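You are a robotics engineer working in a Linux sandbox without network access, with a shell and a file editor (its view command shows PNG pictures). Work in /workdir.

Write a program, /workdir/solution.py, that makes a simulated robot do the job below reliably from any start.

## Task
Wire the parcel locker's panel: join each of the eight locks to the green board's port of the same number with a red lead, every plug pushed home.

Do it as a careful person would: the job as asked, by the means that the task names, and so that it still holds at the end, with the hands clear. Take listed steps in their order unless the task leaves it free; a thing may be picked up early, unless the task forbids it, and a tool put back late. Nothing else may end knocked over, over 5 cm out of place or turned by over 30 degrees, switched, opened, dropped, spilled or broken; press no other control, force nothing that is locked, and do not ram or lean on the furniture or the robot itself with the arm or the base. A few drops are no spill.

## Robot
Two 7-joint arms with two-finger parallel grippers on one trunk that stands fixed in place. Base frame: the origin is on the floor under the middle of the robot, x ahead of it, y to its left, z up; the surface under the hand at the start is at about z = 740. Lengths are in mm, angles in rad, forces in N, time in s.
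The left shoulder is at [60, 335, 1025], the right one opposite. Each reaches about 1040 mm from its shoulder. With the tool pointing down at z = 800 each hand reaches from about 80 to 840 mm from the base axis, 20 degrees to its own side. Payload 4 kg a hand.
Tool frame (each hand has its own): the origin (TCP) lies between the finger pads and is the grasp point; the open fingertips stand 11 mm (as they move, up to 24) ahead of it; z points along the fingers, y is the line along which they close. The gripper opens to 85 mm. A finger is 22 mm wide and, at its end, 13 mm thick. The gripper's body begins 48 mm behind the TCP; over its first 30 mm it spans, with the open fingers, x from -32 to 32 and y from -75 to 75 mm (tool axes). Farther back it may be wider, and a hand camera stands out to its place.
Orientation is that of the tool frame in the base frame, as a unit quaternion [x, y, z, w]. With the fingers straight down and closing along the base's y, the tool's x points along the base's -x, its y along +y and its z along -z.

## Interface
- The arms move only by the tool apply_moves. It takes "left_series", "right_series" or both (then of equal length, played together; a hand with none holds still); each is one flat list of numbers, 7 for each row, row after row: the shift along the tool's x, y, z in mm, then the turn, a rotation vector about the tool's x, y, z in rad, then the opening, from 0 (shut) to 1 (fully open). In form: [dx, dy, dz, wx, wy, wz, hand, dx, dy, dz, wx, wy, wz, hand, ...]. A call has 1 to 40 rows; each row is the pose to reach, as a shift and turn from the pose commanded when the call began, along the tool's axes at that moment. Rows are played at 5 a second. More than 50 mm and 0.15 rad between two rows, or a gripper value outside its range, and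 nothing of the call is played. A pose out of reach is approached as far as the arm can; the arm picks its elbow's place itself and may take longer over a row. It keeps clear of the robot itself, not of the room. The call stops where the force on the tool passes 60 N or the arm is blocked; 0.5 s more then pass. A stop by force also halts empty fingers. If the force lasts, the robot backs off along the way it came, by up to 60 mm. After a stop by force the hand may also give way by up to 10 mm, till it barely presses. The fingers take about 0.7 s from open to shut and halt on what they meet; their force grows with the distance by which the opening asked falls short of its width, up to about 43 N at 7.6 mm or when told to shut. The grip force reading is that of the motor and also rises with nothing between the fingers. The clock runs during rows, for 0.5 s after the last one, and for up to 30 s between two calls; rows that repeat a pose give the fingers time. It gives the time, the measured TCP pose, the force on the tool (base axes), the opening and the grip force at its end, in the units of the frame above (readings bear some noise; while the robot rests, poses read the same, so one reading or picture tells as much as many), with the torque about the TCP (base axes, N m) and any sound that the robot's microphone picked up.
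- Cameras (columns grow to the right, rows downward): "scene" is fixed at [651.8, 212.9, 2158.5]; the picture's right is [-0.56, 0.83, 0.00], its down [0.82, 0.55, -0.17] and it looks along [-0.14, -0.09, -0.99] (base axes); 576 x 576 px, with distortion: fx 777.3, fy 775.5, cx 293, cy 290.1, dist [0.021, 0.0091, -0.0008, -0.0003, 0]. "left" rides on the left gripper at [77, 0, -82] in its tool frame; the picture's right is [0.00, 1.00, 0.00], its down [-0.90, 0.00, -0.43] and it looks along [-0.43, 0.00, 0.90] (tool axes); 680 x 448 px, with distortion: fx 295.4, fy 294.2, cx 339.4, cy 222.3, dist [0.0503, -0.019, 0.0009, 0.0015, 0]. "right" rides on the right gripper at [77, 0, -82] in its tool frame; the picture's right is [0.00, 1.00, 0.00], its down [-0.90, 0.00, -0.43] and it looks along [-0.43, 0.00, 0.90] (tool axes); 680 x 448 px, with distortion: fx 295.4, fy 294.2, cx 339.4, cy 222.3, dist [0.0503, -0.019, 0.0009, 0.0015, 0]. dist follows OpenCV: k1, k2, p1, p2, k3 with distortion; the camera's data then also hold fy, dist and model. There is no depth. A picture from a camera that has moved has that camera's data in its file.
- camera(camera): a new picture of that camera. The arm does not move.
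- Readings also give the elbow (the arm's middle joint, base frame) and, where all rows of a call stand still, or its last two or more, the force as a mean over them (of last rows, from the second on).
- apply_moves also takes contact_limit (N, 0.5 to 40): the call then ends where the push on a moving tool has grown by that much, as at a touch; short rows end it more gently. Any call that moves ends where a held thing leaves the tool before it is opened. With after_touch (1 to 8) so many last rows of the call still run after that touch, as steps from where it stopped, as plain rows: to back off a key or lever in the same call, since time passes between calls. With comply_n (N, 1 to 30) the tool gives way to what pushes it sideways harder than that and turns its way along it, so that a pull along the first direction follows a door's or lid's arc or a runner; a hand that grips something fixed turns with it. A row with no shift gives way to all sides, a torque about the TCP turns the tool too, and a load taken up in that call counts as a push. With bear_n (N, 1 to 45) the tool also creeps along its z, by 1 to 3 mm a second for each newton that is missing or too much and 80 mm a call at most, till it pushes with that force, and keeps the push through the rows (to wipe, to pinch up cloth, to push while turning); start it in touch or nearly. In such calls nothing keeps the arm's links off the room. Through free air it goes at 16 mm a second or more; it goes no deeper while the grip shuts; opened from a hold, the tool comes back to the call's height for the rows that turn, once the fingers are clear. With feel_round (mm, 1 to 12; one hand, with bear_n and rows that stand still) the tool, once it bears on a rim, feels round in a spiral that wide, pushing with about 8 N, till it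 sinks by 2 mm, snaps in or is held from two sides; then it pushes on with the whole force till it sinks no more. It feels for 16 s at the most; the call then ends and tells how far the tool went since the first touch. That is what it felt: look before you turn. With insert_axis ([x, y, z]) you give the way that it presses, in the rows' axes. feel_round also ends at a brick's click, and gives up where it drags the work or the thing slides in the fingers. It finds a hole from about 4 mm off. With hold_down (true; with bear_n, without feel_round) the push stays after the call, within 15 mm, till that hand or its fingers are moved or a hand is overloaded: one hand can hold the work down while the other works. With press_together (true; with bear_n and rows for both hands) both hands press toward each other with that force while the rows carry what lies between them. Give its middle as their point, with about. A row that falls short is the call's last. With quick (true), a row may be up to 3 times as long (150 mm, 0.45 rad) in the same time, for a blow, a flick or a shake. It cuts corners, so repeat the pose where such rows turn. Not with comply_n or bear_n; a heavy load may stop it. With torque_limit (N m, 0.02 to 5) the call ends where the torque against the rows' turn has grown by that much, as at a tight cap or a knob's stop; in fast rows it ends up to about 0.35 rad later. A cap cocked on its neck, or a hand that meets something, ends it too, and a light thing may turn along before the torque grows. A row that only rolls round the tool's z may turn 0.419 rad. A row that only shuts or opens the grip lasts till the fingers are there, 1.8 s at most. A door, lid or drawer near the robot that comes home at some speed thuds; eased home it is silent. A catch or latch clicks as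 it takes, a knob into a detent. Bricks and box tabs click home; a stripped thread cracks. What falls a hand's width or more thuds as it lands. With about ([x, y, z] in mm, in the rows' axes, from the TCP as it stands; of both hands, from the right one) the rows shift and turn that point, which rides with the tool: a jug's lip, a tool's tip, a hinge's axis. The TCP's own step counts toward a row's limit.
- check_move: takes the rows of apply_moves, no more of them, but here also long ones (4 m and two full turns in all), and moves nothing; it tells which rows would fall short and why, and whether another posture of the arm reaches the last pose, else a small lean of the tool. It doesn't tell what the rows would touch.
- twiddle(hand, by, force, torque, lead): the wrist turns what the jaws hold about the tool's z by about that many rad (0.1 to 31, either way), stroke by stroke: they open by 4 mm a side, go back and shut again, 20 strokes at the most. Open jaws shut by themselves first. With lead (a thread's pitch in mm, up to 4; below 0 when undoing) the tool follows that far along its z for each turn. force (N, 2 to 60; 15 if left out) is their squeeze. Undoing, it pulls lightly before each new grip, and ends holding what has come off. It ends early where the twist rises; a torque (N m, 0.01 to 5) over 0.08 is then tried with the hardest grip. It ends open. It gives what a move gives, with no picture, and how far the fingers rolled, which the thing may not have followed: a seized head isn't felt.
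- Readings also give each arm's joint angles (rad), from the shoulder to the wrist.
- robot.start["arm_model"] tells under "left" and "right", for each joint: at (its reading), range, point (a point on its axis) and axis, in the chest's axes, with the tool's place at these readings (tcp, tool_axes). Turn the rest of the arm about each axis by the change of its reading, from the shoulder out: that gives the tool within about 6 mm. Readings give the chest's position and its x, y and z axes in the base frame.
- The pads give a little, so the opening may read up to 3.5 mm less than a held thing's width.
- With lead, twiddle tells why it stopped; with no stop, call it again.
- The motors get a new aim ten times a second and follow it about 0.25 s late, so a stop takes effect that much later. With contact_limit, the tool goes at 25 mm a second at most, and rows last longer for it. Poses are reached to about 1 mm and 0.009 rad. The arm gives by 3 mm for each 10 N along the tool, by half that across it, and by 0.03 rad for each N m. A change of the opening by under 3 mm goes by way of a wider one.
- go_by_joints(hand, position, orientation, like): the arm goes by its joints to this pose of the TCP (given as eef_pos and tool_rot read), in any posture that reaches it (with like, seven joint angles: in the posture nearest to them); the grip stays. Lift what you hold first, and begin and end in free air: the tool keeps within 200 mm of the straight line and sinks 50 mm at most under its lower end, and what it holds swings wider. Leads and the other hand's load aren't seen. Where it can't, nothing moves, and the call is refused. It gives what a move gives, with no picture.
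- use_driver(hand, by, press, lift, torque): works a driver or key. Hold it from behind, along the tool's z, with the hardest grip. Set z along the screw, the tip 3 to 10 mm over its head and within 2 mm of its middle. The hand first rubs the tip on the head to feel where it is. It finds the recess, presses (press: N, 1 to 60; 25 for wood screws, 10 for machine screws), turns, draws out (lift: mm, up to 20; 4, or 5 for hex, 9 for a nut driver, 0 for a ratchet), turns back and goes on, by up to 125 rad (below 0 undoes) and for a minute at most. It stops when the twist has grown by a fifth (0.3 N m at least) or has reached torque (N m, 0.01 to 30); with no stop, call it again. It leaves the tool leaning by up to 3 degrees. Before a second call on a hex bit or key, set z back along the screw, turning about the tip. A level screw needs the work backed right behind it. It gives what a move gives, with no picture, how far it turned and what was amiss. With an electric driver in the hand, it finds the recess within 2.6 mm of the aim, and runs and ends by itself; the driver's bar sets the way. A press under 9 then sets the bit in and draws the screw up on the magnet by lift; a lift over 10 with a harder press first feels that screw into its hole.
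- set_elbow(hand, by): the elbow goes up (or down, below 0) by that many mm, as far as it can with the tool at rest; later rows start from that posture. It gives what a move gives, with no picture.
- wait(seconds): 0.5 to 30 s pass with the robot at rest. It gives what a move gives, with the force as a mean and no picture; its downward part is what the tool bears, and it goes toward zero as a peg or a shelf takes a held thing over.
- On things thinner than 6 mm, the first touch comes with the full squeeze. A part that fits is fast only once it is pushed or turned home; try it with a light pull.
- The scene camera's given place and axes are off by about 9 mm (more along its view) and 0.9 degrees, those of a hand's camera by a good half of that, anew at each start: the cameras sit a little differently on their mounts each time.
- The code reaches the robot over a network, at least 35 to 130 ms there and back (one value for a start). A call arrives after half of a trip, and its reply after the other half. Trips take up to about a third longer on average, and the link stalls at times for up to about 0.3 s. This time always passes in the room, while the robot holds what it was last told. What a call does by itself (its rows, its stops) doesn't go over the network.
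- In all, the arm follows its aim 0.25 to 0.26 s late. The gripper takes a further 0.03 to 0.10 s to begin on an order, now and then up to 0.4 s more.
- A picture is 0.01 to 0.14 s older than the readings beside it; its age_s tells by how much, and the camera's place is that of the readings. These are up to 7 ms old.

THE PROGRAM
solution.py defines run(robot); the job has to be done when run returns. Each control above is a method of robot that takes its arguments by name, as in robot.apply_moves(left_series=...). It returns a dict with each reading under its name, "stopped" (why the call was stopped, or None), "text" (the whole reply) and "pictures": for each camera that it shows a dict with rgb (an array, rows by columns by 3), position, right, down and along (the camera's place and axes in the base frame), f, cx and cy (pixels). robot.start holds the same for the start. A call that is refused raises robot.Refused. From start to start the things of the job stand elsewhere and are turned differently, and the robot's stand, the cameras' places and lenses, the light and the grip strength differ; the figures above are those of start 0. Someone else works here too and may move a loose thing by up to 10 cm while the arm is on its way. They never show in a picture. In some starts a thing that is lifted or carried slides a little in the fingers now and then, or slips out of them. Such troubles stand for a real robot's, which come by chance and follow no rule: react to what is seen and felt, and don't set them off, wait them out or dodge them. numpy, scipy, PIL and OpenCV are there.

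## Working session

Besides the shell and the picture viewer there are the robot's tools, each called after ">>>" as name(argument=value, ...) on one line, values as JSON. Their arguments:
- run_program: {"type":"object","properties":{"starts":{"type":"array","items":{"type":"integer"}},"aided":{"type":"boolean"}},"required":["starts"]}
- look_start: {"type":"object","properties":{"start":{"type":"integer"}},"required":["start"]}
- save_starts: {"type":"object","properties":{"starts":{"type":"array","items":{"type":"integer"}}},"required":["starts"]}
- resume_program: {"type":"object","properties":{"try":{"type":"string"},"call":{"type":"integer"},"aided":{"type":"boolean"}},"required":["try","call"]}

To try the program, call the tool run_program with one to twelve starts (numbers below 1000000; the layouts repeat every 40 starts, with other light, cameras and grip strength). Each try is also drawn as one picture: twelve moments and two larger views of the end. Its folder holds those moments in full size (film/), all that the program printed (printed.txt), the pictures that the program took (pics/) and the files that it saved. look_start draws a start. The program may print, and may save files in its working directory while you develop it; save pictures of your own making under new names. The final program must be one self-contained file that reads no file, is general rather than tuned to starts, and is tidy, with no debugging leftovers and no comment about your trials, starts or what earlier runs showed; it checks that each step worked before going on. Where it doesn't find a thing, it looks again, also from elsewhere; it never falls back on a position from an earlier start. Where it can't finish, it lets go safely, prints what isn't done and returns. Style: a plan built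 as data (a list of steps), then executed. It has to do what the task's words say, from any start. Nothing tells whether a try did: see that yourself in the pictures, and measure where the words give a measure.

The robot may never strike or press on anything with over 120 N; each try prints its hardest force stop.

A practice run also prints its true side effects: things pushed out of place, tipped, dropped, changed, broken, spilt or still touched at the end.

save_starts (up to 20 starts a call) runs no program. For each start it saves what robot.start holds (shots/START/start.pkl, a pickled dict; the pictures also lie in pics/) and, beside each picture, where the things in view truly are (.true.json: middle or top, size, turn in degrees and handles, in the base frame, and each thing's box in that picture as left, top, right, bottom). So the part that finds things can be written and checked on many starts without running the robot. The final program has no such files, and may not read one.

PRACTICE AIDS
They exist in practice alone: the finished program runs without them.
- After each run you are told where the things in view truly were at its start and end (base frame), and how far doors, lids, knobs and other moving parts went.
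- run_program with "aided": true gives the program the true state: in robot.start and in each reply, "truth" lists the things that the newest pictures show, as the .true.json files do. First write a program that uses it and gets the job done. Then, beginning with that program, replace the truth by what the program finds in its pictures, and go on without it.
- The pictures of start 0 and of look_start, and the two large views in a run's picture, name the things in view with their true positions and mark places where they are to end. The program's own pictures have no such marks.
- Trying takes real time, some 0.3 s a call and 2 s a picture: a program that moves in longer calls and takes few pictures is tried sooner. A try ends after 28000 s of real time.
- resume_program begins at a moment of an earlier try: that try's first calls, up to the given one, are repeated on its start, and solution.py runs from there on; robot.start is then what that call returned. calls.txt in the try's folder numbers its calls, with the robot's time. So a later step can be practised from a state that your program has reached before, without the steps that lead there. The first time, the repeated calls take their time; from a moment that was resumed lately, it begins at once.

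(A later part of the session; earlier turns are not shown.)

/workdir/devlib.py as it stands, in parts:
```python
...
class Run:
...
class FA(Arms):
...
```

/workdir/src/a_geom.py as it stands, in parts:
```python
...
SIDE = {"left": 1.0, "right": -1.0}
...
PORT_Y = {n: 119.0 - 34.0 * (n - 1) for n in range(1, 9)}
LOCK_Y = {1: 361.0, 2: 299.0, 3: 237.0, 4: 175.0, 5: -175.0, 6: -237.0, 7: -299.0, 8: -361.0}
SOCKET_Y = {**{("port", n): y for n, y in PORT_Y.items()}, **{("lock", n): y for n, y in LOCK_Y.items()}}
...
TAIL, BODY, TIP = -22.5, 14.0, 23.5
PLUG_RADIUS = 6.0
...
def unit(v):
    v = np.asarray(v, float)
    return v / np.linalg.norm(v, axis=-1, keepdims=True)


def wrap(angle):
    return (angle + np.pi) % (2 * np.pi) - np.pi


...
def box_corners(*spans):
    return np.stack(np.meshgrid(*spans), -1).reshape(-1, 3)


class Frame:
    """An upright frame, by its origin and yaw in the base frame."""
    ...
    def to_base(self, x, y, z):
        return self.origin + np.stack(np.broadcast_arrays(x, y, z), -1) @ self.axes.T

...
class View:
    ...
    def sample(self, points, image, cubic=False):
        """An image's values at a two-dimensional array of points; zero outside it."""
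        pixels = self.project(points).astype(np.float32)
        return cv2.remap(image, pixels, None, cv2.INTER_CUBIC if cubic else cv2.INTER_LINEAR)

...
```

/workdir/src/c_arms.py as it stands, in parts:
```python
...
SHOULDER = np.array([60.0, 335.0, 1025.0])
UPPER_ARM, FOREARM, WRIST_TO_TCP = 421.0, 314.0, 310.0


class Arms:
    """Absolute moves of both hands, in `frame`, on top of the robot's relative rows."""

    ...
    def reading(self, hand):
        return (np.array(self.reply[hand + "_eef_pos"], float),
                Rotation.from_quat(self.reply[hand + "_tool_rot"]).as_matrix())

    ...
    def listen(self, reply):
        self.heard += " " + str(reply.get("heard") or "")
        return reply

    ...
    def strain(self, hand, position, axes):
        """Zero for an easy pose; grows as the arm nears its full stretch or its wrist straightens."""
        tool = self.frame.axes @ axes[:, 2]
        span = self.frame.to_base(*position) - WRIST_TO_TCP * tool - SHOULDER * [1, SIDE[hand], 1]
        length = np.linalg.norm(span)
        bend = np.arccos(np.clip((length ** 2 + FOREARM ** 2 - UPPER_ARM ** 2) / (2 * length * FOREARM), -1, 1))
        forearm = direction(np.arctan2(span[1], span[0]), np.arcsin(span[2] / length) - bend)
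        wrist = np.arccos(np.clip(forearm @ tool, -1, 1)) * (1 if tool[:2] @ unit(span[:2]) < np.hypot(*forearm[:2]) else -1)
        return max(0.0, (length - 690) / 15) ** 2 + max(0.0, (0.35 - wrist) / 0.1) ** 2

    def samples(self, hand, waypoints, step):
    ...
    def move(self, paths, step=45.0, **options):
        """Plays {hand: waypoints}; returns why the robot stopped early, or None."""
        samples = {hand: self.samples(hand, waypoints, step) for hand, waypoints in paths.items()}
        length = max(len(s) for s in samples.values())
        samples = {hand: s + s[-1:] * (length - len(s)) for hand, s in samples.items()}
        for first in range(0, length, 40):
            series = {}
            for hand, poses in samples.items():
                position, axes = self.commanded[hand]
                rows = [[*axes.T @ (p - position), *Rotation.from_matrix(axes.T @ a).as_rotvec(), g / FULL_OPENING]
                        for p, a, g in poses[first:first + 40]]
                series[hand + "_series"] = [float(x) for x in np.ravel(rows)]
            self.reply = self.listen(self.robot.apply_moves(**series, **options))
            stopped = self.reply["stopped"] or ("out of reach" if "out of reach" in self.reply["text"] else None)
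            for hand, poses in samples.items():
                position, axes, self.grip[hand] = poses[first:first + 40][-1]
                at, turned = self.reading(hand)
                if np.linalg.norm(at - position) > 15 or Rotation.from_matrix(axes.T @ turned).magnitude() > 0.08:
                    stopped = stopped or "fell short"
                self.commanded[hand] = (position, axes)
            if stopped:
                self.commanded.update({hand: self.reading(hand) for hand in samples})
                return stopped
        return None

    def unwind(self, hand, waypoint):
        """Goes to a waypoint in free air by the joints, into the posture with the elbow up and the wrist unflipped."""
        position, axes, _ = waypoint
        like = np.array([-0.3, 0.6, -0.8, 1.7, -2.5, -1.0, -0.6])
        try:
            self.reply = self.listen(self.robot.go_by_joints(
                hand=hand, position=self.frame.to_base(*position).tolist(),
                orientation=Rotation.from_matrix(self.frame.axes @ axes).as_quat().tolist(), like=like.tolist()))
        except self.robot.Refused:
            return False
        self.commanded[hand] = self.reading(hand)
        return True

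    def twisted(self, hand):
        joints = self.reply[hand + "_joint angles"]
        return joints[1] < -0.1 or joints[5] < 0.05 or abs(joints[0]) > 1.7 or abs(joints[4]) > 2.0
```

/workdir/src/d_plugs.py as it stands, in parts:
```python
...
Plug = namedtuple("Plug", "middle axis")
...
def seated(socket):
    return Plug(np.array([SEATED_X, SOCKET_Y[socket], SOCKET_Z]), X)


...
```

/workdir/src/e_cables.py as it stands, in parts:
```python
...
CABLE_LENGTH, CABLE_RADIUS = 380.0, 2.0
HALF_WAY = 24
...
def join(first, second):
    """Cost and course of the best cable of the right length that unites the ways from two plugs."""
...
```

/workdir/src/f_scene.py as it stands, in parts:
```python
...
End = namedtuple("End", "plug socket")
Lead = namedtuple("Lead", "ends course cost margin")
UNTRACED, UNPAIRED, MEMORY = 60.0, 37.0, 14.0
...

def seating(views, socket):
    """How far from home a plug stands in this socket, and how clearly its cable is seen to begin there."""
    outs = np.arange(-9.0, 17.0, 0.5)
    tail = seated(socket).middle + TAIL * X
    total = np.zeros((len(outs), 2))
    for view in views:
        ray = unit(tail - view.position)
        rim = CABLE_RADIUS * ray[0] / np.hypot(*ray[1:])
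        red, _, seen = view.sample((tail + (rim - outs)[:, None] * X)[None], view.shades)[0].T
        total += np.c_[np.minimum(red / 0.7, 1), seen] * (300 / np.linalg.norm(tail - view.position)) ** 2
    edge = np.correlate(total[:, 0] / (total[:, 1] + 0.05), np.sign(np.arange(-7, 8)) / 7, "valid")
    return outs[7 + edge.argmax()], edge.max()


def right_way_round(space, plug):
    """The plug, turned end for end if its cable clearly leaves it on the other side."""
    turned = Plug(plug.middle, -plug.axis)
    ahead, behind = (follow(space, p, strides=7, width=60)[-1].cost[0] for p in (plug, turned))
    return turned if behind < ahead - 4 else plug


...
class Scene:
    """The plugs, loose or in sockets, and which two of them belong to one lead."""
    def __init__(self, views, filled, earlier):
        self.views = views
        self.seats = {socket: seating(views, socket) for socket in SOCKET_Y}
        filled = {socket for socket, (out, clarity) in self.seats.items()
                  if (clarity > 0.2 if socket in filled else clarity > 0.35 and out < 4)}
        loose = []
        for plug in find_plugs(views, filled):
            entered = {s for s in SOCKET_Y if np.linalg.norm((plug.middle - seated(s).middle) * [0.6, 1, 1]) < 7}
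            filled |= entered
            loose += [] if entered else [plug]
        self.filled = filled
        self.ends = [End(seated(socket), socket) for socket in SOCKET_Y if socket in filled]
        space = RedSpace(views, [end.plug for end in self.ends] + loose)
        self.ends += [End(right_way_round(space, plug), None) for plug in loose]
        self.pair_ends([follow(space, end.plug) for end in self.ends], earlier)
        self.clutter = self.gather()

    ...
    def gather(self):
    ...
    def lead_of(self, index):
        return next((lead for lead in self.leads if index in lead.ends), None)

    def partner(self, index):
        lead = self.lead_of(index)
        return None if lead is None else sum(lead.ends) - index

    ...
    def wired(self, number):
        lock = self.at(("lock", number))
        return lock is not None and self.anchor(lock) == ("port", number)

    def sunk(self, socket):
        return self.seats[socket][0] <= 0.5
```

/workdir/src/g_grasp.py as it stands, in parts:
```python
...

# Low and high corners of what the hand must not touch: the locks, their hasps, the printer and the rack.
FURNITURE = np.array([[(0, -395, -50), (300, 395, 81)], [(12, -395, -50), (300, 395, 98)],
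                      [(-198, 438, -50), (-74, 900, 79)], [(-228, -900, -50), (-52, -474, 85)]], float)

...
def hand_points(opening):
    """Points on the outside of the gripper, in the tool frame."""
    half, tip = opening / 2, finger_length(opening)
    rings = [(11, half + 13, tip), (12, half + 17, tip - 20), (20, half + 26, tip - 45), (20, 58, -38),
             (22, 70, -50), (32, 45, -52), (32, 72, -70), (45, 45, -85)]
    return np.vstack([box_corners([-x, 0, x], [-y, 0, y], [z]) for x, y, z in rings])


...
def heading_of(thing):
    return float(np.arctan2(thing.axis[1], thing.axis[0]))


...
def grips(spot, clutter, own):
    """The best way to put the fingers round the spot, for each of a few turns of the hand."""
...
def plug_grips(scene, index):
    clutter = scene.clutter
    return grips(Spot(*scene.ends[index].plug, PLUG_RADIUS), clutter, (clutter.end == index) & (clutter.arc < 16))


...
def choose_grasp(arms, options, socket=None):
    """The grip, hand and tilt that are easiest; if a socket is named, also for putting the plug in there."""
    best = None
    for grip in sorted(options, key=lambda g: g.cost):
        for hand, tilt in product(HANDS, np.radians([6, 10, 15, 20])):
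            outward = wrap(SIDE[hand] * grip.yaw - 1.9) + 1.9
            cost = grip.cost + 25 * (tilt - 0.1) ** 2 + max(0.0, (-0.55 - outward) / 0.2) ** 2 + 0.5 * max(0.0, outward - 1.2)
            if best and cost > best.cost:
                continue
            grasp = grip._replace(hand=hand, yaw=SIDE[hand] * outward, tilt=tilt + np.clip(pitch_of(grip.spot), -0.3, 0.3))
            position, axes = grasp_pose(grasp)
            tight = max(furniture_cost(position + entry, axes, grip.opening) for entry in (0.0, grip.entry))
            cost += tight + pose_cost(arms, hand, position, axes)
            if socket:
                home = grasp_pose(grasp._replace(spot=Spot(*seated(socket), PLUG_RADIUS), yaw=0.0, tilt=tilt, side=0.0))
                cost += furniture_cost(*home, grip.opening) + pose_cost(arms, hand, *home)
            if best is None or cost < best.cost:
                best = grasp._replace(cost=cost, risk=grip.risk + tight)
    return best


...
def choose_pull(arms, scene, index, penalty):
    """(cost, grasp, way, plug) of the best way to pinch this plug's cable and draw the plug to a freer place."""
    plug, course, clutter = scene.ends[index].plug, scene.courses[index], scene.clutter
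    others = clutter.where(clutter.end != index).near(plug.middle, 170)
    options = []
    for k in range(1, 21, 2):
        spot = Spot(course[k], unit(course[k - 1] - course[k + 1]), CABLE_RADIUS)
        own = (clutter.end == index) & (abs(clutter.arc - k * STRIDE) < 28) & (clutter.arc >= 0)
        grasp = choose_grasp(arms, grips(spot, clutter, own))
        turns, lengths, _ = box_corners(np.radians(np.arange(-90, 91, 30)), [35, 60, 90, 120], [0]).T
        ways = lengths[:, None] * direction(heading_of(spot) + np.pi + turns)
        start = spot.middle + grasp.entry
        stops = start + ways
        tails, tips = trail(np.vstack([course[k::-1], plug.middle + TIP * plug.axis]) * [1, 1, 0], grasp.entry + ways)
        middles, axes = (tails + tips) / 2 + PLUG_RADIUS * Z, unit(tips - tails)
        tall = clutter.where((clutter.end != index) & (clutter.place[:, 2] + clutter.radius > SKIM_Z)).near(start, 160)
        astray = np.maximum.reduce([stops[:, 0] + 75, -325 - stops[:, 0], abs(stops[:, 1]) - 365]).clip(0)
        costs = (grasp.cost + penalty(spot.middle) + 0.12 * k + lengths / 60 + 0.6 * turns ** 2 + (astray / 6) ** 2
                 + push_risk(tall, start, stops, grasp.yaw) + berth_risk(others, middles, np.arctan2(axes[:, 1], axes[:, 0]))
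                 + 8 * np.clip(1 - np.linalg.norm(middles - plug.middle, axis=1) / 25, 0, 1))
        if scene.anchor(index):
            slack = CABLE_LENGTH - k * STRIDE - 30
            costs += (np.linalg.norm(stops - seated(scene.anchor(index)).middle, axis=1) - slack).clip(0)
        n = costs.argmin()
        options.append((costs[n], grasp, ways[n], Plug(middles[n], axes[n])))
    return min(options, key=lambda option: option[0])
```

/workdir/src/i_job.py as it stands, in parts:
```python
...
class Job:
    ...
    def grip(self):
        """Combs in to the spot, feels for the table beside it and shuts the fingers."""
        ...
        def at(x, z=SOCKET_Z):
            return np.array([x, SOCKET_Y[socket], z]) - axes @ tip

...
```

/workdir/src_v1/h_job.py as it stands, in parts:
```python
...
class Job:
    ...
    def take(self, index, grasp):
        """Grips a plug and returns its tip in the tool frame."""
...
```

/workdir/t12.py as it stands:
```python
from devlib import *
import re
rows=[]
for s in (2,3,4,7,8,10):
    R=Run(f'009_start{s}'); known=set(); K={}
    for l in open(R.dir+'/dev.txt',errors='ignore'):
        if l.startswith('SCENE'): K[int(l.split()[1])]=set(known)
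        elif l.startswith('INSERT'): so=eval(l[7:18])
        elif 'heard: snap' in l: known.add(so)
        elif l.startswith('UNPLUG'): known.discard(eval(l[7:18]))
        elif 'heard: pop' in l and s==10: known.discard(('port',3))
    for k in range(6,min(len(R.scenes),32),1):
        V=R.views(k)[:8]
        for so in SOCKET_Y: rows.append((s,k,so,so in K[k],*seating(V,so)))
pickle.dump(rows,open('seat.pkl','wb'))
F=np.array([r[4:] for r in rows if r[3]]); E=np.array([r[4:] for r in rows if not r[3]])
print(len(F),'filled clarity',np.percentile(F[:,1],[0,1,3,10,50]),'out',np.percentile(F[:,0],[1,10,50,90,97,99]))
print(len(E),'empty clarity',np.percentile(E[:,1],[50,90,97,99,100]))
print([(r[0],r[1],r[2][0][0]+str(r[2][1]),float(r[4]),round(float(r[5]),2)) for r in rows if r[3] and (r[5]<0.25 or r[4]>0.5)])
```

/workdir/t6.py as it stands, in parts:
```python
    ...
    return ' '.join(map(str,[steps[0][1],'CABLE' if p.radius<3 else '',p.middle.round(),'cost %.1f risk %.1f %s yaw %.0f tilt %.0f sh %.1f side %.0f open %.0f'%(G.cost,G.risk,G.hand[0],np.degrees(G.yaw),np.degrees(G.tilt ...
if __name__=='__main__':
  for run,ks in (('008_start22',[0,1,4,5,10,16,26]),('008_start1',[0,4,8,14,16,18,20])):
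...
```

View /workdir/v/a.png

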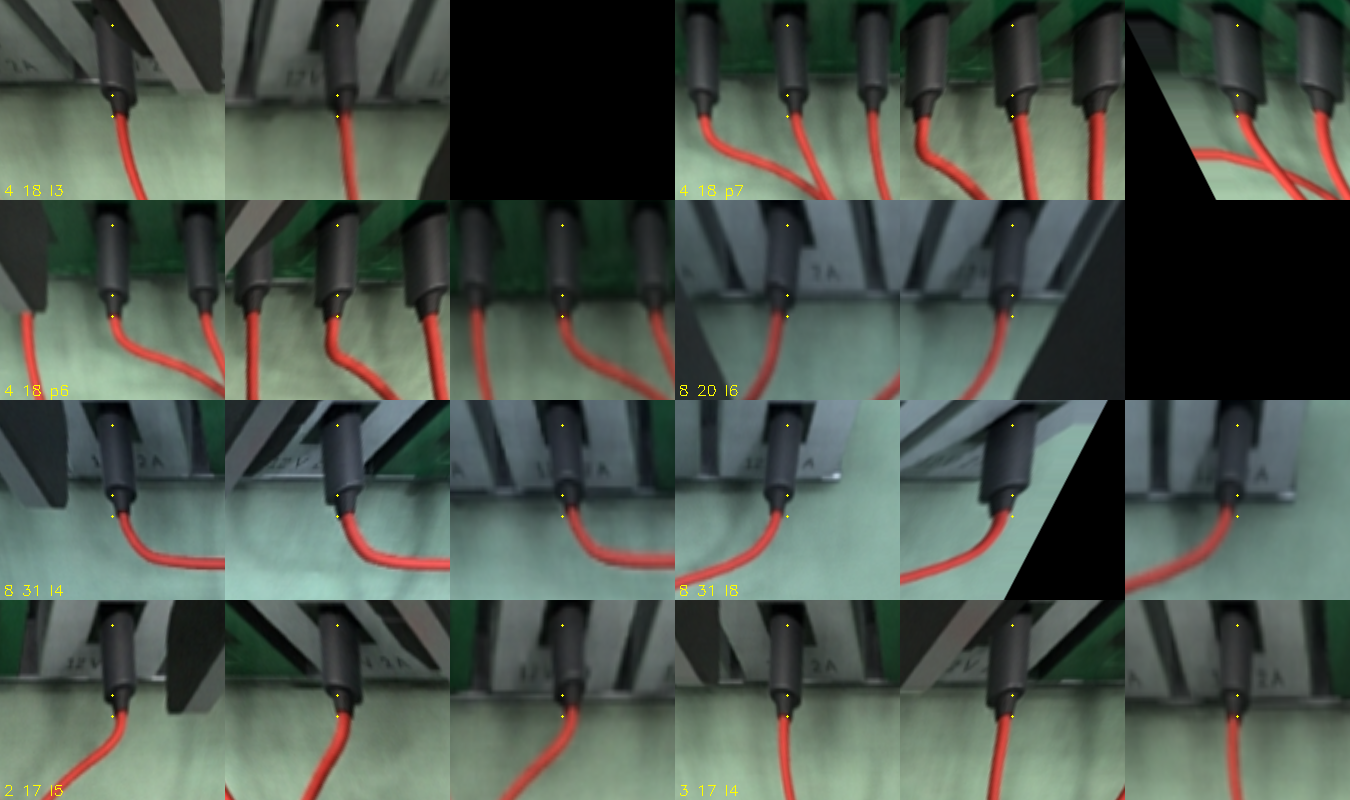

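```bash
cd /workdir && cat runs/00[789]_start*/dev.txt | grep -a -o "stopped in row.*" | sed 's/[0-9]\+//g; s/left\|right//; s/ q .*//' | cut -c1-70 | sort | uniq -c; cat runs/00[789]_start*/dev.txt | grep -a ">>" | sed 's/[0-9.]\+//g' | cut -c1-80 | sort | uniq -c | sort -rn | grep -av "out of reach" | head; awk '/^SCENE 5 /,/^SCENE 6 /' runs/009_start2/dev.txt | cut -c1-130 | sed 's/  */ /g'; cat src/d_plugs.py | sed -n 1,185p
```

```text
      2 stopped in row  ( hand): the arm was blocked (arm near 
    111 stopped in row  ( hand): the force on the tool change
    288 stopped in row  ( hand): the force on the tool changed
    169 stopped in row  ( hand): the force on the tool changed 
    217    >> ['heard: snap']
    214    >> ['stops so far: ']
      9    >> ['heard: pop']
SCENE 5 c150 pics 58..65 ends 16 dt 7 13(-71,-123,7|3)-15(-69,-170,7|2) 16/60 ; 10(-51,-319,7|-1)-12(-52,-366,7|-2) 8/60 ; 8(-110
 plan dt 0.7 out {'l4': np.float64(-0.5), 'p4': np.float64(-0.5), 'l3': np.float64(0.0)}
TAKE c150 14 [-58. 71.5 9.7] hd 35 pt -7 cost 2.7 risk 2.4 l yaw 35 tilt 3 sh -5.0 side 0 open 25 [ 0. 18.]
 pic 66 left
 c153 t=237.4 l [-63.8 84.3 52.6] e [-0.7 -0.9 -0.4] r [ -4 -14 -1] F [0.3 0.5 0.8] o 2.8 0.1 
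 c154 t=239.2 l [-64.6 67.7 43.7] e [-1.6 0.5 -1.3] r [ -4 -10 1] F [-1.2 0.6 0.1] o 24.8 0.0 
 c155 t=240.7 l [-63.3 67.1 28.2] e [-0.3 -0.1 0.3] r [ -6 -10 1] F [-0.5 0.9 1. ] o 24.8 0.0 
 c156 t=242.1 l [-63.2 66.8 27.7] e [-0.2 -0.4 -0.2] r [ -6 -10 1] F [0.7 1. 0.1] o 13.1 38.7 
 c157 t=243.3 l [-64. 85.6 32.5] e [-0.9 0.4 -1.4] r [ -6 -10 1] F [-0.2 -1.2 0.2] o 13.1 39.0 
 c158 t=244.4 l [-65.4 85.1 80.7] e [-2.3 -0.1 0. ] r [ -7 -13 1] F [ 0.5 -0.8 -0.4] o 13.1 38.8 
 pic 67 left
INSERT ('port', 5) [-6. 0. 19.] [-95.6 0. 29.2]
 c160 t=247.1 l [-40.7 -16.3 51.9] e [-1.9 0.7 -0.5] r [ -3 -15 -4] F [0. 0. 0.3] o 13.1 39.0 
 c161 t=247.8 l [-39.1 -17. 52. ] e [-1.3 0.5 -0.4] r [ -1 -15 -4] F [-0.9 -0.3 -0.5] o 13.1 39.1 
 c162 t=250.4 l [-32.1 -16.6 50. ] e [0. 0. 0.] r [0 0 0] F [ 1.5 0.2 -2.7] o 13.1 38.9 stopped in row 10 (left hand): the forc
 c163 t=251.7 l [-54.1 -18.3 53.3] e [ 0.7 -0.8 0.9] r [ 2 -17 1] F [0.9 0.4 0.3] o 13.1 38.6 
TROUBLE c163 the plug did not snap home
LAY_DOWN
 c164 t=253.3 l [-64.5 -28.1 43.7] e [ 0.3 -0.6 1.3] r [ 2 -19 -1] F [0.5 1.2 1.3] o 13.1 38.5 
 c165 t=255.0 l [-63.4 -28.6 27.6] e [0. 0. 0.] r [0 0 0] F [0.4 1.3 0.6] o 13.1 38.8 stopped in row 5 (left hand): the force on
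 c166 t=257.2 l [-65.9 -28.5 126.4] e [-2.5 0.1 1.4] r [0 0 0] F [-0.3 0.7 0.2] o 22.2 0.1 
SCENE 6 c178 pics 68..75 ends 16 dt 7 13(-71,-124,7|3)-14(-69,-171,8|2) 16/60 ; 11(-53,-319,7|-0)-12(-52,-366,7|-2) 8/60 ; 7(-110


# ---------------------------------------------------------------- finding plugs

Plug = namedtuple("Plug", "middle axis")
CELL = 2.0
GRID_X, GRID_Y = np.arange(-440.0, 1.0, CELL), np.arange(-560.0, 561.0, CELL)
SEATED_X = -14.0
OUTLINE_S, OUTLINE_T = np.meshgrid(np.arange(-33.0, 30.0, 0.9), np.arange(-9.9, 10.0, 0.9))


def seated(socket):
    return Plug(np.array([SEATED_X, SOCKET_Y[socket], SOCKET_Z]), X)


def add_shades(view):
    """Gives the view `shades`: how red and how grey each pixel is against the green mat, and whether it is seen."""
    rgb = view.rgb + 4
    values = view.sample(box_corners(np.arange(-290, -15, 6), np.arange(-420, 421, 6), [0])[None],
                         np.dstack([rgb, view.clear]))[0]
    values = values[values[:, 3] > 0.99, :3]
    if len(values) == 0:
        values = rgb.reshape(-1, 3)
    rgb = rgb / np.median(values[values[:, 1] >= np.median(values[:, 1])], 0).astype(np.float32)
    red = np.clip((rgb[..., 0] - 1.3 * rgb[..., 1] - 0.06) / 0.6, 0, 1)
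    soft = cv2.GaussianBlur(rgb, (0, 0), 0.6)
    tint = np.log(np.minimum(soft[..., 0], soft[..., 2]) / soft[..., 1])
    grey = np.clip((tint - 0.025) / 0.07, 0, 1)
    grey = np.maximum(grey, np.clip((0.72 - rgb[..., 1]) / 0.3, 0, 1) * np.clip(2 * cv2.GaussianBlur(grey, (0, 0), 1.0), 0, 1))
    grey *= np.clip(1 - 2 * red, 0, 1)
    view.shades = (np.dstack([red, grey, np.ones_like(red)]) * view.clear[..., None]).astype(np.float32)
    return view


def facing(view, plug):
    """A grid on the plane through the plug's axis that faces the camera, and the slant of the view to it."""
    ray = unit(plug.middle - view.position)
    along = float(np.clip(ray @ plug.axis, -0.9, 0.9))
    across = unit(np.cross(ray, plug.axis))
    points = plug.middle + OUTLINE_S[..., None] * plug.axis + OUTLINE_T[..., None] * across
    return points, abs(along) / np.sqrt(1 - along ** 2)


def outline(slant):
    """How a plug and the start of its cable cover that grid, and how far each place is outside the plug."""
    s, t = OUTLINE_S, abs(OUTLINE_T)

    def outside(first, last, radius):
        bulge = slant * np.sqrt(np.maximum(radius ** 2 - t ** 2, 0))
        return np.maximum(t - radius, np.maximum(first - bulge - s, s - last - bulge) / np.hypot(1, slant))

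    gap = np.minimum.reduce([outside(-BODY, BODY, 5.9), outside(TAIL, -BODY, 2.9), outside(BODY, TIP - 1.5, 2.4)])
    body = np.clip(0.5 - gap / 2.0, 0, 1)
    return body, np.clip(0.5 - (t - 2.0) / 2.0, 0, 1) * (s < -BODY) * (1 - body), gap


def plug_misses(views, plug, models):
    """How the pictures differ from a plug at this pose. Red in front of the plug hides it and counts little."""
    out = []
    for view, (body, cable, gap) in zip(views, models):
        red, grey, seen = np.moveaxis(view.sample(facing(view, plug)[0], view.shades), -1, 0)
        sharp = min(1.0, 230 / np.linalg.norm(plug.middle - view.position)) ** 2
        out.append(sharp * (grey - body * (seen - 0.8 * red)) * (gap < 3.5))
        out.append(sharp * 0.7 * (red - seen) * cable * (OUTLINE_S > -30))
    return np.ravel(out)


def fit_plug(views, plug, hold=(0.0, 0.0, 0.4, 0.0, 0.4), rounds=6):
    """The pose near `plug` that fits the pictures best; `hold` ties x, y, z, yaw and pitch to the guess."""
    def pose(x):
        return Plug(x[:3], direction(x[3], x[4]))

    steps, hold = np.array([0.5, 0.5, 0.5, 0.025, 0.025]), np.array(hold)
    first = np.r_[plug.middle, np.arctan2(plug.axis[1], plug.axis[0]), np.arcsin(plug.axis[2])]
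    x = first
    for _ in range(rounds):
        models = [outline(facing(view, pose(x))[1]) for view in views]
        misses = plug_misses(views, pose(x), models)
        slopes = np.stack([plug_misses(views, pose(x + d), models) - plug_misses(views, pose(x - d), models)
                           for d in np.diag(steps)], 1) / 2
        change = np.linalg.solve(slopes.T @ slopes + np.diag(hold + 0.3), slopes.T @ misses + hold * (x - first) / steps)
        x = x - steps * np.clip(1.4 * change, -4, 4)
        if abs(change).max() < 0.15:
            break
    return pose(x)


def plug_score(views, plug):
    """Near 1 where every picture that sees the place shows a plug there, with its red cable behind it."""
    parts, weights = [], []
    for view in views:
        points, slant = facing(view, plug)
        body, cable, gap = outline(slant)
        red, grey, seen = np.moveaxis(view.sample(points, view.shades), -1, 0)
        core, rim, start = gap < -1.0, (gap > 1.5) & (gap < 4) & (OUTLINE_S > TAIL), cable > 0.7
        weight = np.mean((seen - 0.8 * red)[core])
        if weight > 0.15:
            filled = grey[core].mean() / weight
            rooted = (red[start].sum() + 0.5 * (1 - seen[start]).sum()) / max(start.sum(), 1)
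            parts.append(filled * (0.6 + 0.4 * min(1.0, 1.3 * rooted)) - 0.6 * grey[rim].mean())
            weights.append(weight)
    return np.dot(parts, weights) / (np.sum(weights) + 0.15) if parts else 0.0


def showing(views, point):
    return [view for view in views if view.sample(point + np.outer([-1, 0, 1], 12 * X)[None], view.clear).max() > 0.9]


def crossed(view, plug):
    """Whether a cable lies between the camera and this plug."""
    points = plug.middle + np.arange(-BODY, TIP - 3)[:, None] * plug.axis
    rgb = view.sample(points[None], cv2.GaussianBlur(view.rgb, (0, 0), 1.5))[0] + 6
    redness = rgb[:, 0] / rgb[:, 1]
    return redness.max() > 1.3 * min(np.percentile(redness, 20), 1.2)


def covered(view, plugs):
    """The pixels that these plugs cover."""
    mask = np.zeros(view.clear.shape, np.uint8)
    for plug in plugs:
        points, slant = facing(view, plug)
        cv2.fillConvexPoly(mask, cv2.convexHull(view.project(points[outline(slant)[2] < 0.3]).round().astype(np.int32)), 1)
    return mask


def blot_out(view, plugs):
    """Marks the pixels of known plugs as hardly seen, so that they explain no other plug."""
    red, grey, seen = np.moveaxis(view.shades, -1, 0)
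    mask = covered(view, plugs) > 0
    view.shades = np.dstack([red, grey * ~mask, np.where(mask, np.minimum(seen, 0.3 + red), seen)])


def plug_guesses(views, z):
    """[(score, plug)] where the pictures, laid on the level z, look like a level plug."""
    red, grey, seen = np.moveaxis(sum(view.level(view.shades, GRID_X, GRID_Y, z) for view in views), -1, 0)
    filled = grey / (seen - 0.7 * red + 0.15)
    red, grey = red / (seen + 0.15), grey / (seen + 0.15)
    places = np.argwhere((cv2.blur(filled, (5, 5)) > 0.45) & (cv2.blur(grey, (21, 21)) < 0.6))
    if len(places) == 0:
        return []
    yaws = np.arange(0, 2 * np.pi, np.pi / 18)

    def mean(image, along, across):
        spots = box_corners(along, across, [0])
        shifts = (Rotation.from_euler("z", yaws[:, None]).as_matrix() @ spots.T)[:, :2] / CELL
        cells = places[:, None, :, None] + shifts.round().astype(int)
        return image[cells[:, :, 0].clip(0, len(GRID_X) - 1), cells[:, :, 1].clip(0, len(GRID_Y) - 1)].mean(-1)

    flanks = [mean(grey, [-16, -8, 0, 8, 16], [side]) for side in (-9, 9)]
    score = (0.6 * mean(filled, [-12, -6, 0, 6, 12], [-3.5, 0, 3.5]) + 0.15 * mean(filled, [-19, -16, 17, 20], [0])
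             + 0.3 * mean(red, [-25, -28, -31], [0]) - 0.3 * np.minimum(*flanks) - 0.15 * np.maximum(*flanks)
             - 0.15 * mean(grey, [-19, 19], [-6, 6]))
    guesses = []
    for k in np.argsort(-score.max(1)):
        middle = np.array([GRID_X[places[k, 0]], GRID_Y[places[k, 1]], z])
        if score[k].max() < 0.42 or len(guesses) > 40:
            break
        if all(np.linalg.norm(middle - other.middle) > 8 for _, other in guesses):
            guesses.append((score[k].max(), Plug(middle, direction(yaws[score[k].argmax()]))))
    return guesses


def find_plugs(views, filled):
    """[(score, plug)] of the loose plugs, best first; `filled` names the sockets that hold one."""
    kept = [view.shades for view in views]
    for view in views:
        blot_out(view, [seated(socket) for socket in filled])
    found = []
    for levels, least in (((6,), 0.7), ((6, 11), 0.5), ((6, 11, 17, 24, 32, 40, 48), 0.45)):
        guesses = sorted((g for z in levels for g in plug_guesses(views, z)), key=lambda g: -g[0])
        for _, guess in guesses[:40]:
            near = showing(views, guess.middle)
            if len(found) >= len(SOCKET_Y) - len(filled) or plug_score(near, guess) < least - 0.25:
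                continue
            plug = fit_plug(near, guess)
            score = plug_score(near, plug)
            if score > least and plug.middle[2] > 2 and all(np.linalg.norm(plug.middle - p.middle) > 9 for _, p in found):
                found.append((score, plug))
                for view in near:
                    blot_out(view, [plug])
        if len(found) >= len(SOCKET_Y) - len(filled):
            break
    for view, shades in zip(views, kept):
        view.shades = shades
    return [plug for _, plug in found]
```

```bash
cd /workdir && rm -rf src_v2 && cp -r src src_v2 && python3 - <<'E'
import re
def sub(f,a,b,n=1):
    s=open(f).read(); assert s.count(a)>=1,(f,a); open(f,'w').write(s.replace(a,b) if n==0 else s.replace(a,b,n))
f='src/c_arms.py'
sub(f,'''UPPER_ARM, FOREARM, WRIST_TO_TCP = 421.0, 314.0, 310.0
''','''UPPER_ARM, FOREARM, WRIST_TO_TCP = 421.0, 314.0, 310.0
# The posture for the work, with the elbow up and the wrist turned over, so that the hand can roll far both ways.
POSTURE = np.array([-0.3, 0.6, -0.8, 1.7, -2.5, -1.0, -0.6])
POSTURE_PLAY = np.array([1.4, 0.8, 0.9, 1.2, 1.0, 0.9, 1.5])
''')
sub(f,'''"""Zero for an easy pose; grows as the arm nears its full stretch or its wrist straightens."""''','''"""Zero for an easy pose; grows as the arm nears its full stretch or fold, or its wrist nears a limit."""''')
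sub(f,'''        return max(0.0, (length - 690) / 15) ** 2 + max(0.0, (0.35 - wrist) / 0.1) ** 2
''','''        roll = SIDE[hand] * (np.arctan2(-axes[1, 0], -axes[0, 0]) + self.frame.yaw - np.arctan2(span[1], span[0]))
        excess = np.array([(length - 690) / 15, (280 - length) / 12, (0.35 - wrist) / 0.1, (roll - 2.3) / 0.15, (-2.9 - roll) / 0.15])
        return float(np.sum(excess.clip(0) ** 2))
''')
sub(f,'''            if stopped:
                self.commanded.update''','''            if stopped or "bear_n" in options:
                self.commanded.update''')
s=open(f).read(); s=s[:s.index('    def unwind')]+'''    def unwind(self, hand, waypoint):
        """Goes to a waypoint in free air by the joints, into the working posture."""
        position, axes, _ = waypoint
        try:
            self.reply = self.listen(self.robot.go_by_joints(
                hand=hand, position=self.frame.to_base(*position).tolist(),
                orientation=Rotation.from_matrix(self.frame.axes @ axes).as_quat().tolist(), like=POSTURE.tolist()))
        except self.robot.Refused:
            return False
        self.commanded[hand] = self.reading(hand)
        return True

    def twisted(self, hand):
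        return bool(np.any(abs(self.reply[hand + "_joint angles"] - POSTURE) > POSTURE_PLAY))
'''; open(f,'w').write(s)

f='src/g_grasp.py'
sub(f,'''# Low and high corners of what the hand must not touch: the locks, their hasps, the printer and the rack.
FURNITURE = np.array([[(0, -395, -50), (300, 395, 81)], [(12, -395, -50), (300, 395, 98)],
''','''# Low and high corners of what the hand must not touch: the locks, their hasps, the diagram, the printer and the rack.
FURNITURE = np.array([[(0, -395, -50), (300, 395, 81)], [(12, -395, -50), (300, 395, 98)], [(125, -410, -50), (300, 410, 225)],
''')
sub(f,'''    """Points on the outside of the gripper, in the tool frame."""''','''    """Points on the outside of the gripper, its camera and the wrist, in the tool frame."""''')
sub(f,'''(32, 72, -70), (45, 45, -85)]
    return np.vstack([box_corners([-x, 0, x], [-y, 0, y], [z]) for x, y, z in rings])''','''(32, 72, -70), (45, 45, -85), (55, 55, -190)]
    return np.vstack([box_corners([-x, 0, x], [-y, 0, y], [z]) for x, y, z in rings] + [box_corners([60, 95], [-22, 22], [-75])])''')
sub(f,'''            outward = wrap(SIDE[hand] * grip.yaw - 1.9) + 1.9
            cost = grip.cost + 25 * (tilt - 0.1) ** 2 + max(0.0, (-0.55 - outward) / 0.2) ** 2 + 0.5 * max(0.0, outward - 1.2)
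''','''            cost = grip.cost + 25 * (tilt - 0.1) ** 2 + 0.2 * wrap(grip.yaw) ** 2
''')
sub(f,'''yaw=SIDE[hand] * outward, tilt''','''yaw=wrap(grip.yaw), tilt''')
sub(f,'''+ 0.12 * k + lengths / 60 +''','''+ 0.12 * k + lengths / 100 +''')

f='src/f_scene.py'
s=open(f).read(); a=s.index('def seating'); b=s.index('def right_way_round')
s=s[:a]+'''def seating(views, socket):
    """How far from home a plug stands in this socket, and how clearly its cable is seen to begin there."""
    outs, sides = np.arange(-9.0, 17.0, 0.5), np.arange(-5.0, 5.1)
    tail = seated(socket).middle + TAIL * X
    total = np.zeros((len(sides), len(outs), 3))
    for view in views:
        ray = unit(tail - view.position)
        rim = CABLE_RADIUS * ray[0] / np.hypot(*ray[1:])
        shades = view.sample(tail + (rim - outs)[:, None] * X + sides[:, None, None] * Y, view.shades)
        total += np.minimum(shades / [0.7, 1, 1], 1) * (300 / np.linalg.norm(tail - view.position)) ** 2
    edge = ndimage.correlate1d(total[..., 0] / (total[..., 2] + 0.05), np.sign(np.arange(-7, 8)) / 7)[:, 7:-7]
    edge *= (1 - 0.004 * sides ** 2)[:, None]
    return outs[7 + edge.max(0).argmax()], edge.max()


'''+s[b:]; open(f,'w').write(s)
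E
python3 t12.py
```

```text
1218 filled clarity [0.58 0.71 0.79 0.83 0.86] out [-1.92 -1.5  -1.    0.    0.5   1.5 ]
414 empty clarity [0. 0. 0. 0. 0.]
[(2, 7, 'p5', 1.0, 0.82), (2, 8, 'p5', 1.5, 0.83), (2, 9, 'p5', 1.5, 0.77), (2, 10, 'p5', 1.0, 0.82), (2, 11, 'p5', 1.0, 0.84), (2, 12, 'p5', 1.0, 0.83), (2, 13, 'p5', 1.0, 0.84), (2, 14, 'p5', 1.0, 0.83), (2, 15, 'l5', 11.0, 0.78), (2, 16, 'p5', 1.0, 0.84), (2, 16, 'l5', 11.0, 0.82), (2, 17, 'p5', 1.0, 0.83), (2, 17, 'l5', 10.0, 0.83), (2, 18, 'l5', 11.0, 0.82), (2, 19, 'p5', 1.0, 0.85), (4, 12, 'p6', 2.0, 0.81), (4, 13, 'p6', 1.5, 0.83), (4, 14, 'p6', 1.5, 0.69), (4, 15, 'p6', 1.5, 0.82), (4, 16, 'p6', 1.5, 0.83), (4, 17, 'p6', 2.0, 0.77), (4, 18, 'p6', 1.0, 0.82), (4, 19, 'p6', 1.0, 0.76), (4, 20, 'p6', 1.0, 0.75), (7, 17, 'p1', 13.0, 0.83), (7, 18, 'p1', 13.0, 0.74), (7, 20, 'p1', 13.0, 0.64), (8, 30, 'l5', 1.0, 0.88), (8, 30, 'l6', 2.0, 0.69), (8, 31, 'l6', 2.0, 0.7)]
```

```bash
cd /workdir && python3 - <<'E'
f='src/f_scene.py'
s=open(f).read(); a=s.index('    edge = ndimage.correlate1d'); b=s.index('def right_way_round')
s=s[:a]+'''    edge = np.correlate((total[..., 0] / (total[..., 2] + 0.05)).max(0), np.sign(np.arange(-7, 8)) / 7, "valid")
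    return outs[7 + edge.argmax()], edge.max()


'''+s[b:]
s=s.replace('''        filled = {socket for socket, (out, clarity) in self.seats.items()
                  if (clarity > 0.2 if socket in filled else clarity > 0.35 and out < 4)}''','''        filled = {socket for socket, (out, clarity) in self.seats.items()
                  if (clarity > 0.2 if socket in filled else clarity > 0.45 and out < 4)}''')
open(f,'w').write(s)
E
python3 t12.py
```

```text
1218 filled clarity [0.58 0.69 0.78 0.83 0.86] out [-2.  -1.5 -1.   0.   0.5  1. ]
414 empty clarity [0. 0. 0. 0. 0.]
[(2, 7, 'p5', 1.0, 0.82), (2, 8, 'p5', 1.5, 0.83), (2, 9, 'p5', 1.5, 0.77), (2, 10, 'p5', 1.0, 0.82), (2, 11, 'p5', 1.0, 0.84), (2, 12, 'p5', 1.0, 0.83), (2, 13, 'p5', 1.0, 0.84), (2, 14, 'p5', 1.0, 0.83), (2, 16, 'p5', 1.0, 0.84), (2, 17, 'p5', 1.0, 0.83), (2, 19, 'p5', 1.0, 0.85), (4, 12, 'p6', 2.0, 0.81), (4, 13, 'p6', 1.5, 0.83), (4, 14, 'p6', 1.5, 0.69), (4, 15, 'p6', 1.5, 0.83), (4, 16, 'p6', 1.5, 0.83), (4, 17, 'p6', 2.0, 0.78), (4, 18, 'p6', 1.0, 0.82), (4, 19, 'p6', 1.0, 0.76), (4, 20, 'p6', 1.0, 0.75), (8, 30, 'l5', 1.0, 0.89), (8, 30, 'l6', 2.0, 0.69), (8, 31, 'l6', 2.0, 0.7)]
```

```bash
cd /workdir && cat > src/h_plan.py <<'E'


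# ---------------------------------------------------------------- choosing the next steps

# A lead goes through shapes: as it lies, with one plug in, with both. A move puts in a plug and leads from one to the next.
Move = namedtuple("Move", "before after index plug socket cost")
Task = namedtuple("Task", "lead shapes moves")
RISKY, CERTAIN = 8.0, 6.0


def counterpart(socket):
    return ("port" if socket[0] == "lock" else "lock"), socket[1]


def loop_of(number):
    """The likely course of a wired lead."""
    first, second = (seated((kind, number)).middle + TAIL * X for kind in ("lock", "port"))
    share = np.linspace(0, 1, 50)[:, None]
    sweep = 0.46 * np.sqrt(CABLE_LENGTH ** 2 - np.sum((second - first) ** 2)) * np.sin(np.pi * share) ** 0.8
    return first + share * (second - first) - sweep * X - 32 * (1 - abs(2 * share - 1)) * Z


def half_loop(socket, plug):
    """The likely course of a lead with one end in the socket, and the pose that its other plug then takes.

    The cable keeps the kink at its middle and forms a V; the plug swings round, and is pushed or drawn a little.
    """
    tail = seated(socket).middle + TAIL * X
    start, arms = (tail - 44 * X) * [1, 1, 0], np.array([174.0, 208.0])
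    way = unit(plug.middle * [1, 1, 0] - start)
    middle = start + way * min(np.linalg.norm(plug.middle * [1, 1, 0] - start), 350)

    def kink():
        span = max(np.linalg.norm(middle - start), 40)
        along = (arms[0] ** 2 - arms[1] ** 2 + span ** 2) / (2 * span)
        return start + along * way + np.sqrt(max(arms[0] ** 2 - along ** 2, 0)) * np.cross(Z, way) * np.sign(way[1])

    axis = unit(middle - kink())
    end = middle + axis * max(0.0, 27 - 0.095 * np.linalg.norm((middle - tail)[:2]))
    corners = np.array([tail, start + 28 * Z, kink() + 2 * Z, end + TAIL * axis + 2 * Z])
    arcs = np.r_[0, np.cumsum(np.linalg.norm(np.diff(corners, axis=0), axis=1))]
    course = np.transpose([np.interp(np.linspace(0, arcs[-1], 50), arcs, column) for column in corners.T])
    return ndimage.gaussian_filter1d(course, 3, axis=0, mode="nearest"), Plug(end + PLUG_RADIUS * Z, axis)


def with_plug(course, plug):
    return np.vstack([course, plug.middle + np.arange(-16.0, 24, 8)[:, None] * plug.axis])


def hindrance(plug, shape):
    """Roughly the risk that a lead of this shape adds to taking the plug: most where it lies low or is stiffly held."""
    offsets, across = shape - plug.middle, np.cross(Z, plug.axis)
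    gap = np.maximum(abs(offsets[:, :2] @ plug.axis[:2] - 2) - 18, abs(offsets @ across) - 20)
    return float(np.max(np.interp(shape[:, 2], [12, 22, 28, 36], [8, 3.5, 3.5, 6]) * np.clip((10 - gap) / 24, 0, 1)))


def meets(first, second):
    return cKDTree(first[:, :2]).query(second[:, :2], distance_upper_bound=6.0)[0].min() < 6.0


def lies_on(first, second):
    distances, nearest = cKDTree(second[:, :2]).query(first[:, :2])
    return bool(np.any((distances < 4.5) & (first[:, 2] > second[nearest, 2] + 2.5)))


def snagging(move, shape, other, loose):
    """The cost of taking a loose lead from under another, and of carrying it over that one, which hooks the two."""
    if loose:
        return 2.0 * lies_on(other, shape)
    way = np.linspace(move.plug.middle, seated(move.socket).middle + TAIL * X, 40)
    return meets(shape, other) * (0.4 + 1.6 * meets(way, other))


def daunting(risk):
    return risk + 0.1 * risk ** 2


def first_moves(tasks):
    """Yields (move, task, cost of the best order of all moves that begins with it, the risk foreseen for it)."""
    sizes, priced = [len(task.shapes) for task in tasks], []
    for i, task in enumerate(tasks):
        for move in task.moves:
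            risk = extra = np.zeros([1] * len(tasks))
            for j, other in enumerate(tasks):
                if j != i:
                    along = [-1 if axis == j else 1 for axis in range(len(tasks))]
                    risk = risk + np.reshape([hindrance(move.plug, shape) for shape in other.shapes], along)
                    if move.before == 0 and sizes[i] == 4:
                        extra = extra + np.reshape([snagging(move, task.shapes[0], shape, k == 0 and sizes[j] == 4)
                                                    for k, shape in enumerate(other.shapes)], along)
            priced.append((i, move, np.take(move.cost + daunting(risk) + extra, 0, i), risk.flat[0]))
    left = np.full(sizes, np.inf)
    left.flat[-1] = 0.0
    for _ in range(2 * len(tasks)):
        for i, move, cost, _ in priced:
            stages = np.moveaxis(left, i, 0)
            stages[move.before] = np.minimum(stages[move.before], cost + stages[move.after])
    for i, move, cost, risk in priced:
        if move.before == 0:
            yield move, tasks[i], cost.flat[0] + np.take(left, move.after, i).flat[0], risk


class Planner:
    """Turns a scene into the list of steps that comes next; `failures` are the places of grasps that failed."""

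    def __init__(self, arms, scene, failures, pressed):
        self.arms, self.scene, self.failures, self.pressed = arms, scene, failures, pressed
        self.loose = {i: end.plug for i, end in enumerate(scene.ends) if end.socket is None}
        self.grips = {i: plug_grips(scene, i) for i in self.loose}
        self.grasps = {}

    def steps(self, second_look):
        return self.wiring() or (second_look and self.correcting()) or self.pressing()

    def penalty(self, place):
        return 7.0 * sum(np.linalg.norm(place - failed) < 9 for failed in self.failures)

    def grasp(self, index, socket):
        if (index, socket) not in self.grasps:
            grasp = choose_grasp(self.arms, self.grips[index], socket)
            penalty = self.penalty(grasp.spot.middle)
            self.grasps[index, socket] = grasp._replace(cost=grasp.cost + penalty, risk=grasp.risk + penalty)
        return self.grasps[index, socket]

    def shape(self, lead):
        shape = np.vstack([self.scene.courses[i][:HALF_WAY + 1] for i in lead.ends])
        for index in set(lead.ends) & set(self.loose):
            shape = with_plug(shape, self.loose[index])
        return shape

    def left_to_right(self, lead):
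        """A loose lead's ends in the order in which they go into the panel without a twist in the cable."""
        first, second = (self.loose[i] for i in lead.ends)
        if lead.course is None:
            winding = np.cross(first.axis + second.axis, first.middle - second.middle)[2]
        else:
            steps = np.vstack([-first.axis, np.diff(lead.course[::3], axis=0), second.axis])
            winding = wrap(np.diff(np.arctan2(steps[:, 1], steps[:, 0]))).sum() + heading_of(first) - heading_of(second)
        return lead.ends if winding > 0 else lead.ends[::-1]

    def begun_task(self, lead):
        """What is left to do for a lead with a plug in a socket."""
        for index in set(lead.ends) & set(self.loose):
            anchor = self.scene.anchor(index)
            if anchor and counterpart(anchor) not in self.scene.filled:
                move = Move(0, 1, index, self.loose[index], counterpart(anchor), 0.0)
                return Task(lead, [self.shape(lead), loop_of(anchor[1])], [move])
        return Task(lead, [self.shape(lead)], [])

    def loose_task(self, lead, number):
        """The two ways of wiring a lock with a loose lead."""
        ends = self.left_to_right(lead)
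        sockets = sorted((("lock", number), ("port", number)), key=SOCKET_Y.get, reverse=True)
        shapes, moves = [self.shape(lead)], []
        for side in (1, -1):
            (first, second), (socket, other) = ends[::side], sockets[::side]
            course, swung = half_loop(socket, self.loose[second])
            apart = side * (SOCKET_Y[socket] - self.loose[second].middle[1])
            cramped = min(10.0, (max(0.0, 110 - apart) / 40) ** 2) + (max(0.0, swung.middle[0] + 50) / 18) ** 2
            dragged = np.linalg.norm(swung.middle - self.loose[second].middle) / 30
            moves += [Move(0, len(shapes), first, self.loose[first], socket, cramped + dragged),
                      Move(len(shapes), 3, second, swung, other, 0.0)]
            shapes.append(with_plug(course, swung))
        return Task(lead, shapes + [loop_of(number)], moves)

    def allotments(self):
        """Yields (cost, tasks) for the loose leads matched to the nearest free locks, and with any two neighbours swapped."""
        leads = [lead for lead in self.scene.leads if set(lead.ends) <= set(self.loose)]
        numbers = [n for n in LOCK_Y if not {("lock", n), ("port", n)} & self.scene.filled]
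        costs = np.reshape([[((sum(self.loose[i].middle[1] for i in lead.ends) - LOCK_Y[n] - PORT_Y[n]) / 160) ** 2
                             for lead in leads] for n in numbers], (len(numbers), len(leads)))
        rows, nearest = optimize.linear_sum_assignment(costs)
        for k in range(max(len(rows), 1)):
            columns = nearest.copy()
            if k:
                columns[[k - 1, k]] = nearest[[k, k - 1]]
            yield costs[rows, columns].sum(), [self.loose_task(leads[c], numbers[r]) for r, c in zip(rows, columns)]

    def wiring(self):
        """Puts in the plug that begins the best order of all that is left, or first draws it to a freer place."""
        begun = [self.begun_task(lead) for lead in self.scene.leads if not set(lead.ends) <= set(self.loose)]
        options = []
        for cost, tasks in self.allotments():
            for move, task, total, foreseen in first_moves(begun + tasks):
                grasp = self.grasp(move.index, move.socket)
                surprise = daunting(min(grasp.cost, 14)) - daunting(min(foreseen, 14))
                doubt = 3 * max(0.0, CERTAIN - task.lead.margin) - 0.5 if len(task.moves) == 1 else 0.0
                options.append((cost + total + 0.3 * surprise + doubt, move, grasp))
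        if not options:
            return []
        _, move, grasp = min(options, key=lambda option: option[0])
        if grasp.risk > RISKY:
            cost, pinch, way, plug = choose_pull(self.arms, self.scene, move.index, self.penalty)
            if cost < grasp.risk + 2:
                return [("approach", move.index, pinch), ("grip",), ("slide_out",), ("draw", way, plug), ("let_go",)]
        return [("approach", move.index, grasp), ("take_aim",), ("grip",), ("slide_out",), ("lift",),
                ("insert", move.socket), ("let_go",)]

    def seated_grasp(self, socket):
        index = self.scene.at(socket)
        return index, choose_grasp(self.arms, plug_grips(self.scene, index)[:1])

    def correcting(self):
        """Takes out a plug whose lead surely cannot join a lock to its own port."""
        scene = self.scene
        for socket in sorted(scene.filled, reverse=True):
            index = scene.at(socket)
            lead, anchor = scene.lead_of(index), scene.anchor(index)
            if (lead and lead.margin > CERTAIN and lead.cost < UNPAIRED and not scene.wired(socket[1])
                    and (anchor or counterpart(socket) in scene.filled)):
                return [("approach", *self.seated_grasp(socket)), ("grip",), ("unplug", socket), ("lay_down",)]
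        return []

    def pressing(self):
        """Pushes home a plug that stands out of its socket."""
        for socket in sorted(self.scene.filled):
            if not self.scene.sunk(socket) and self.pressed.count(socket) < 2:
                return [("approach", *self.seated_grasp(socket)), ("grip",), ("press", socket), ("let_go",)]
        return []
E
cat > t14.py <<'E'
from devlib import *
def scene_of(R,k):
    s=R.scenes[k]; S=Scene.__new__(Scene)
    S.ends=[End(Plug(*p),so) for p,so in s['ends']]; S.leads=[Lead(*l) for l in s['leads']]; S.courses=s['courses']; S.regret=s['regret']
    S.filled={e.socket for e in S.ends if e.socket}; S.clutter=S.gather(); S.seats={so:(-1,1) for so in SOCKET_Y}
    return S,FA(Frame(*R.pics[s['pics'][0]]['frame']))
def rollout(S,A,verbose=True):
    out=[]; risks=[]
    for step in range(16):
        P=Planner(A,S,[],[]); 
        global RISKY
        RISKY=1e9; st=P.wiring()
        if not st: break
        i,g,so=st[0][1],st[0][2],st[5][1]; j=S.partner(i); lead=S.lead_of(i)
        out.append('%s%d:%.0f'%(so[0][0].upper(),so[1],g.risk)); risks.append(g.risk)
        if S.ends[j].socket: c=loop_of(so[1]); c=c if so[0]=='lock' else c[::-1]
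        else: c,p=half_loop(so,S.ends[j].plug); S.ends[j]=End(p,None)
        S.ends[i]=End(seated(so),so); S.filled.add(so); S.courses[i],S.courses[j]=c,c[::-1]
        S.leads[S.leads.index(lead)]=Lead((i,j),c,10,30); S.clutter=S.gather()
    return out,risks
if __name__=='__main__':
  for s in sys.argv[1:]:
    R=Run(f'009_start{s}'); S,A=scene_of(R,0); del R; t=time.time()
    o,r=rollout(S,A); print(s,' '.join(o),'sum %.0f'%sum(r),'%.0fs'%(time.time()-t))
E
python3 t14.py 0 1 2 3 4 5 6 7 8 9 10 22
```

```text
Traceback (most recent call last):
  File "/workdir/t14.py", line 24, in <module>
    o,r=rollout(S,A); print(s,' '.join(o),'sum %.0f'%sum(r),'%.0fs'%(time.time()-t))
        ~~~~~~~^^^^^
  File "/workdir/t14.py", line 14, in rollout
    i,g,so=st[0][1],st[0][2],st[5][1]; j=S.partner(i); lead=S.lead_of(i)
                             ~~^^^
IndexError: list index out of range
```

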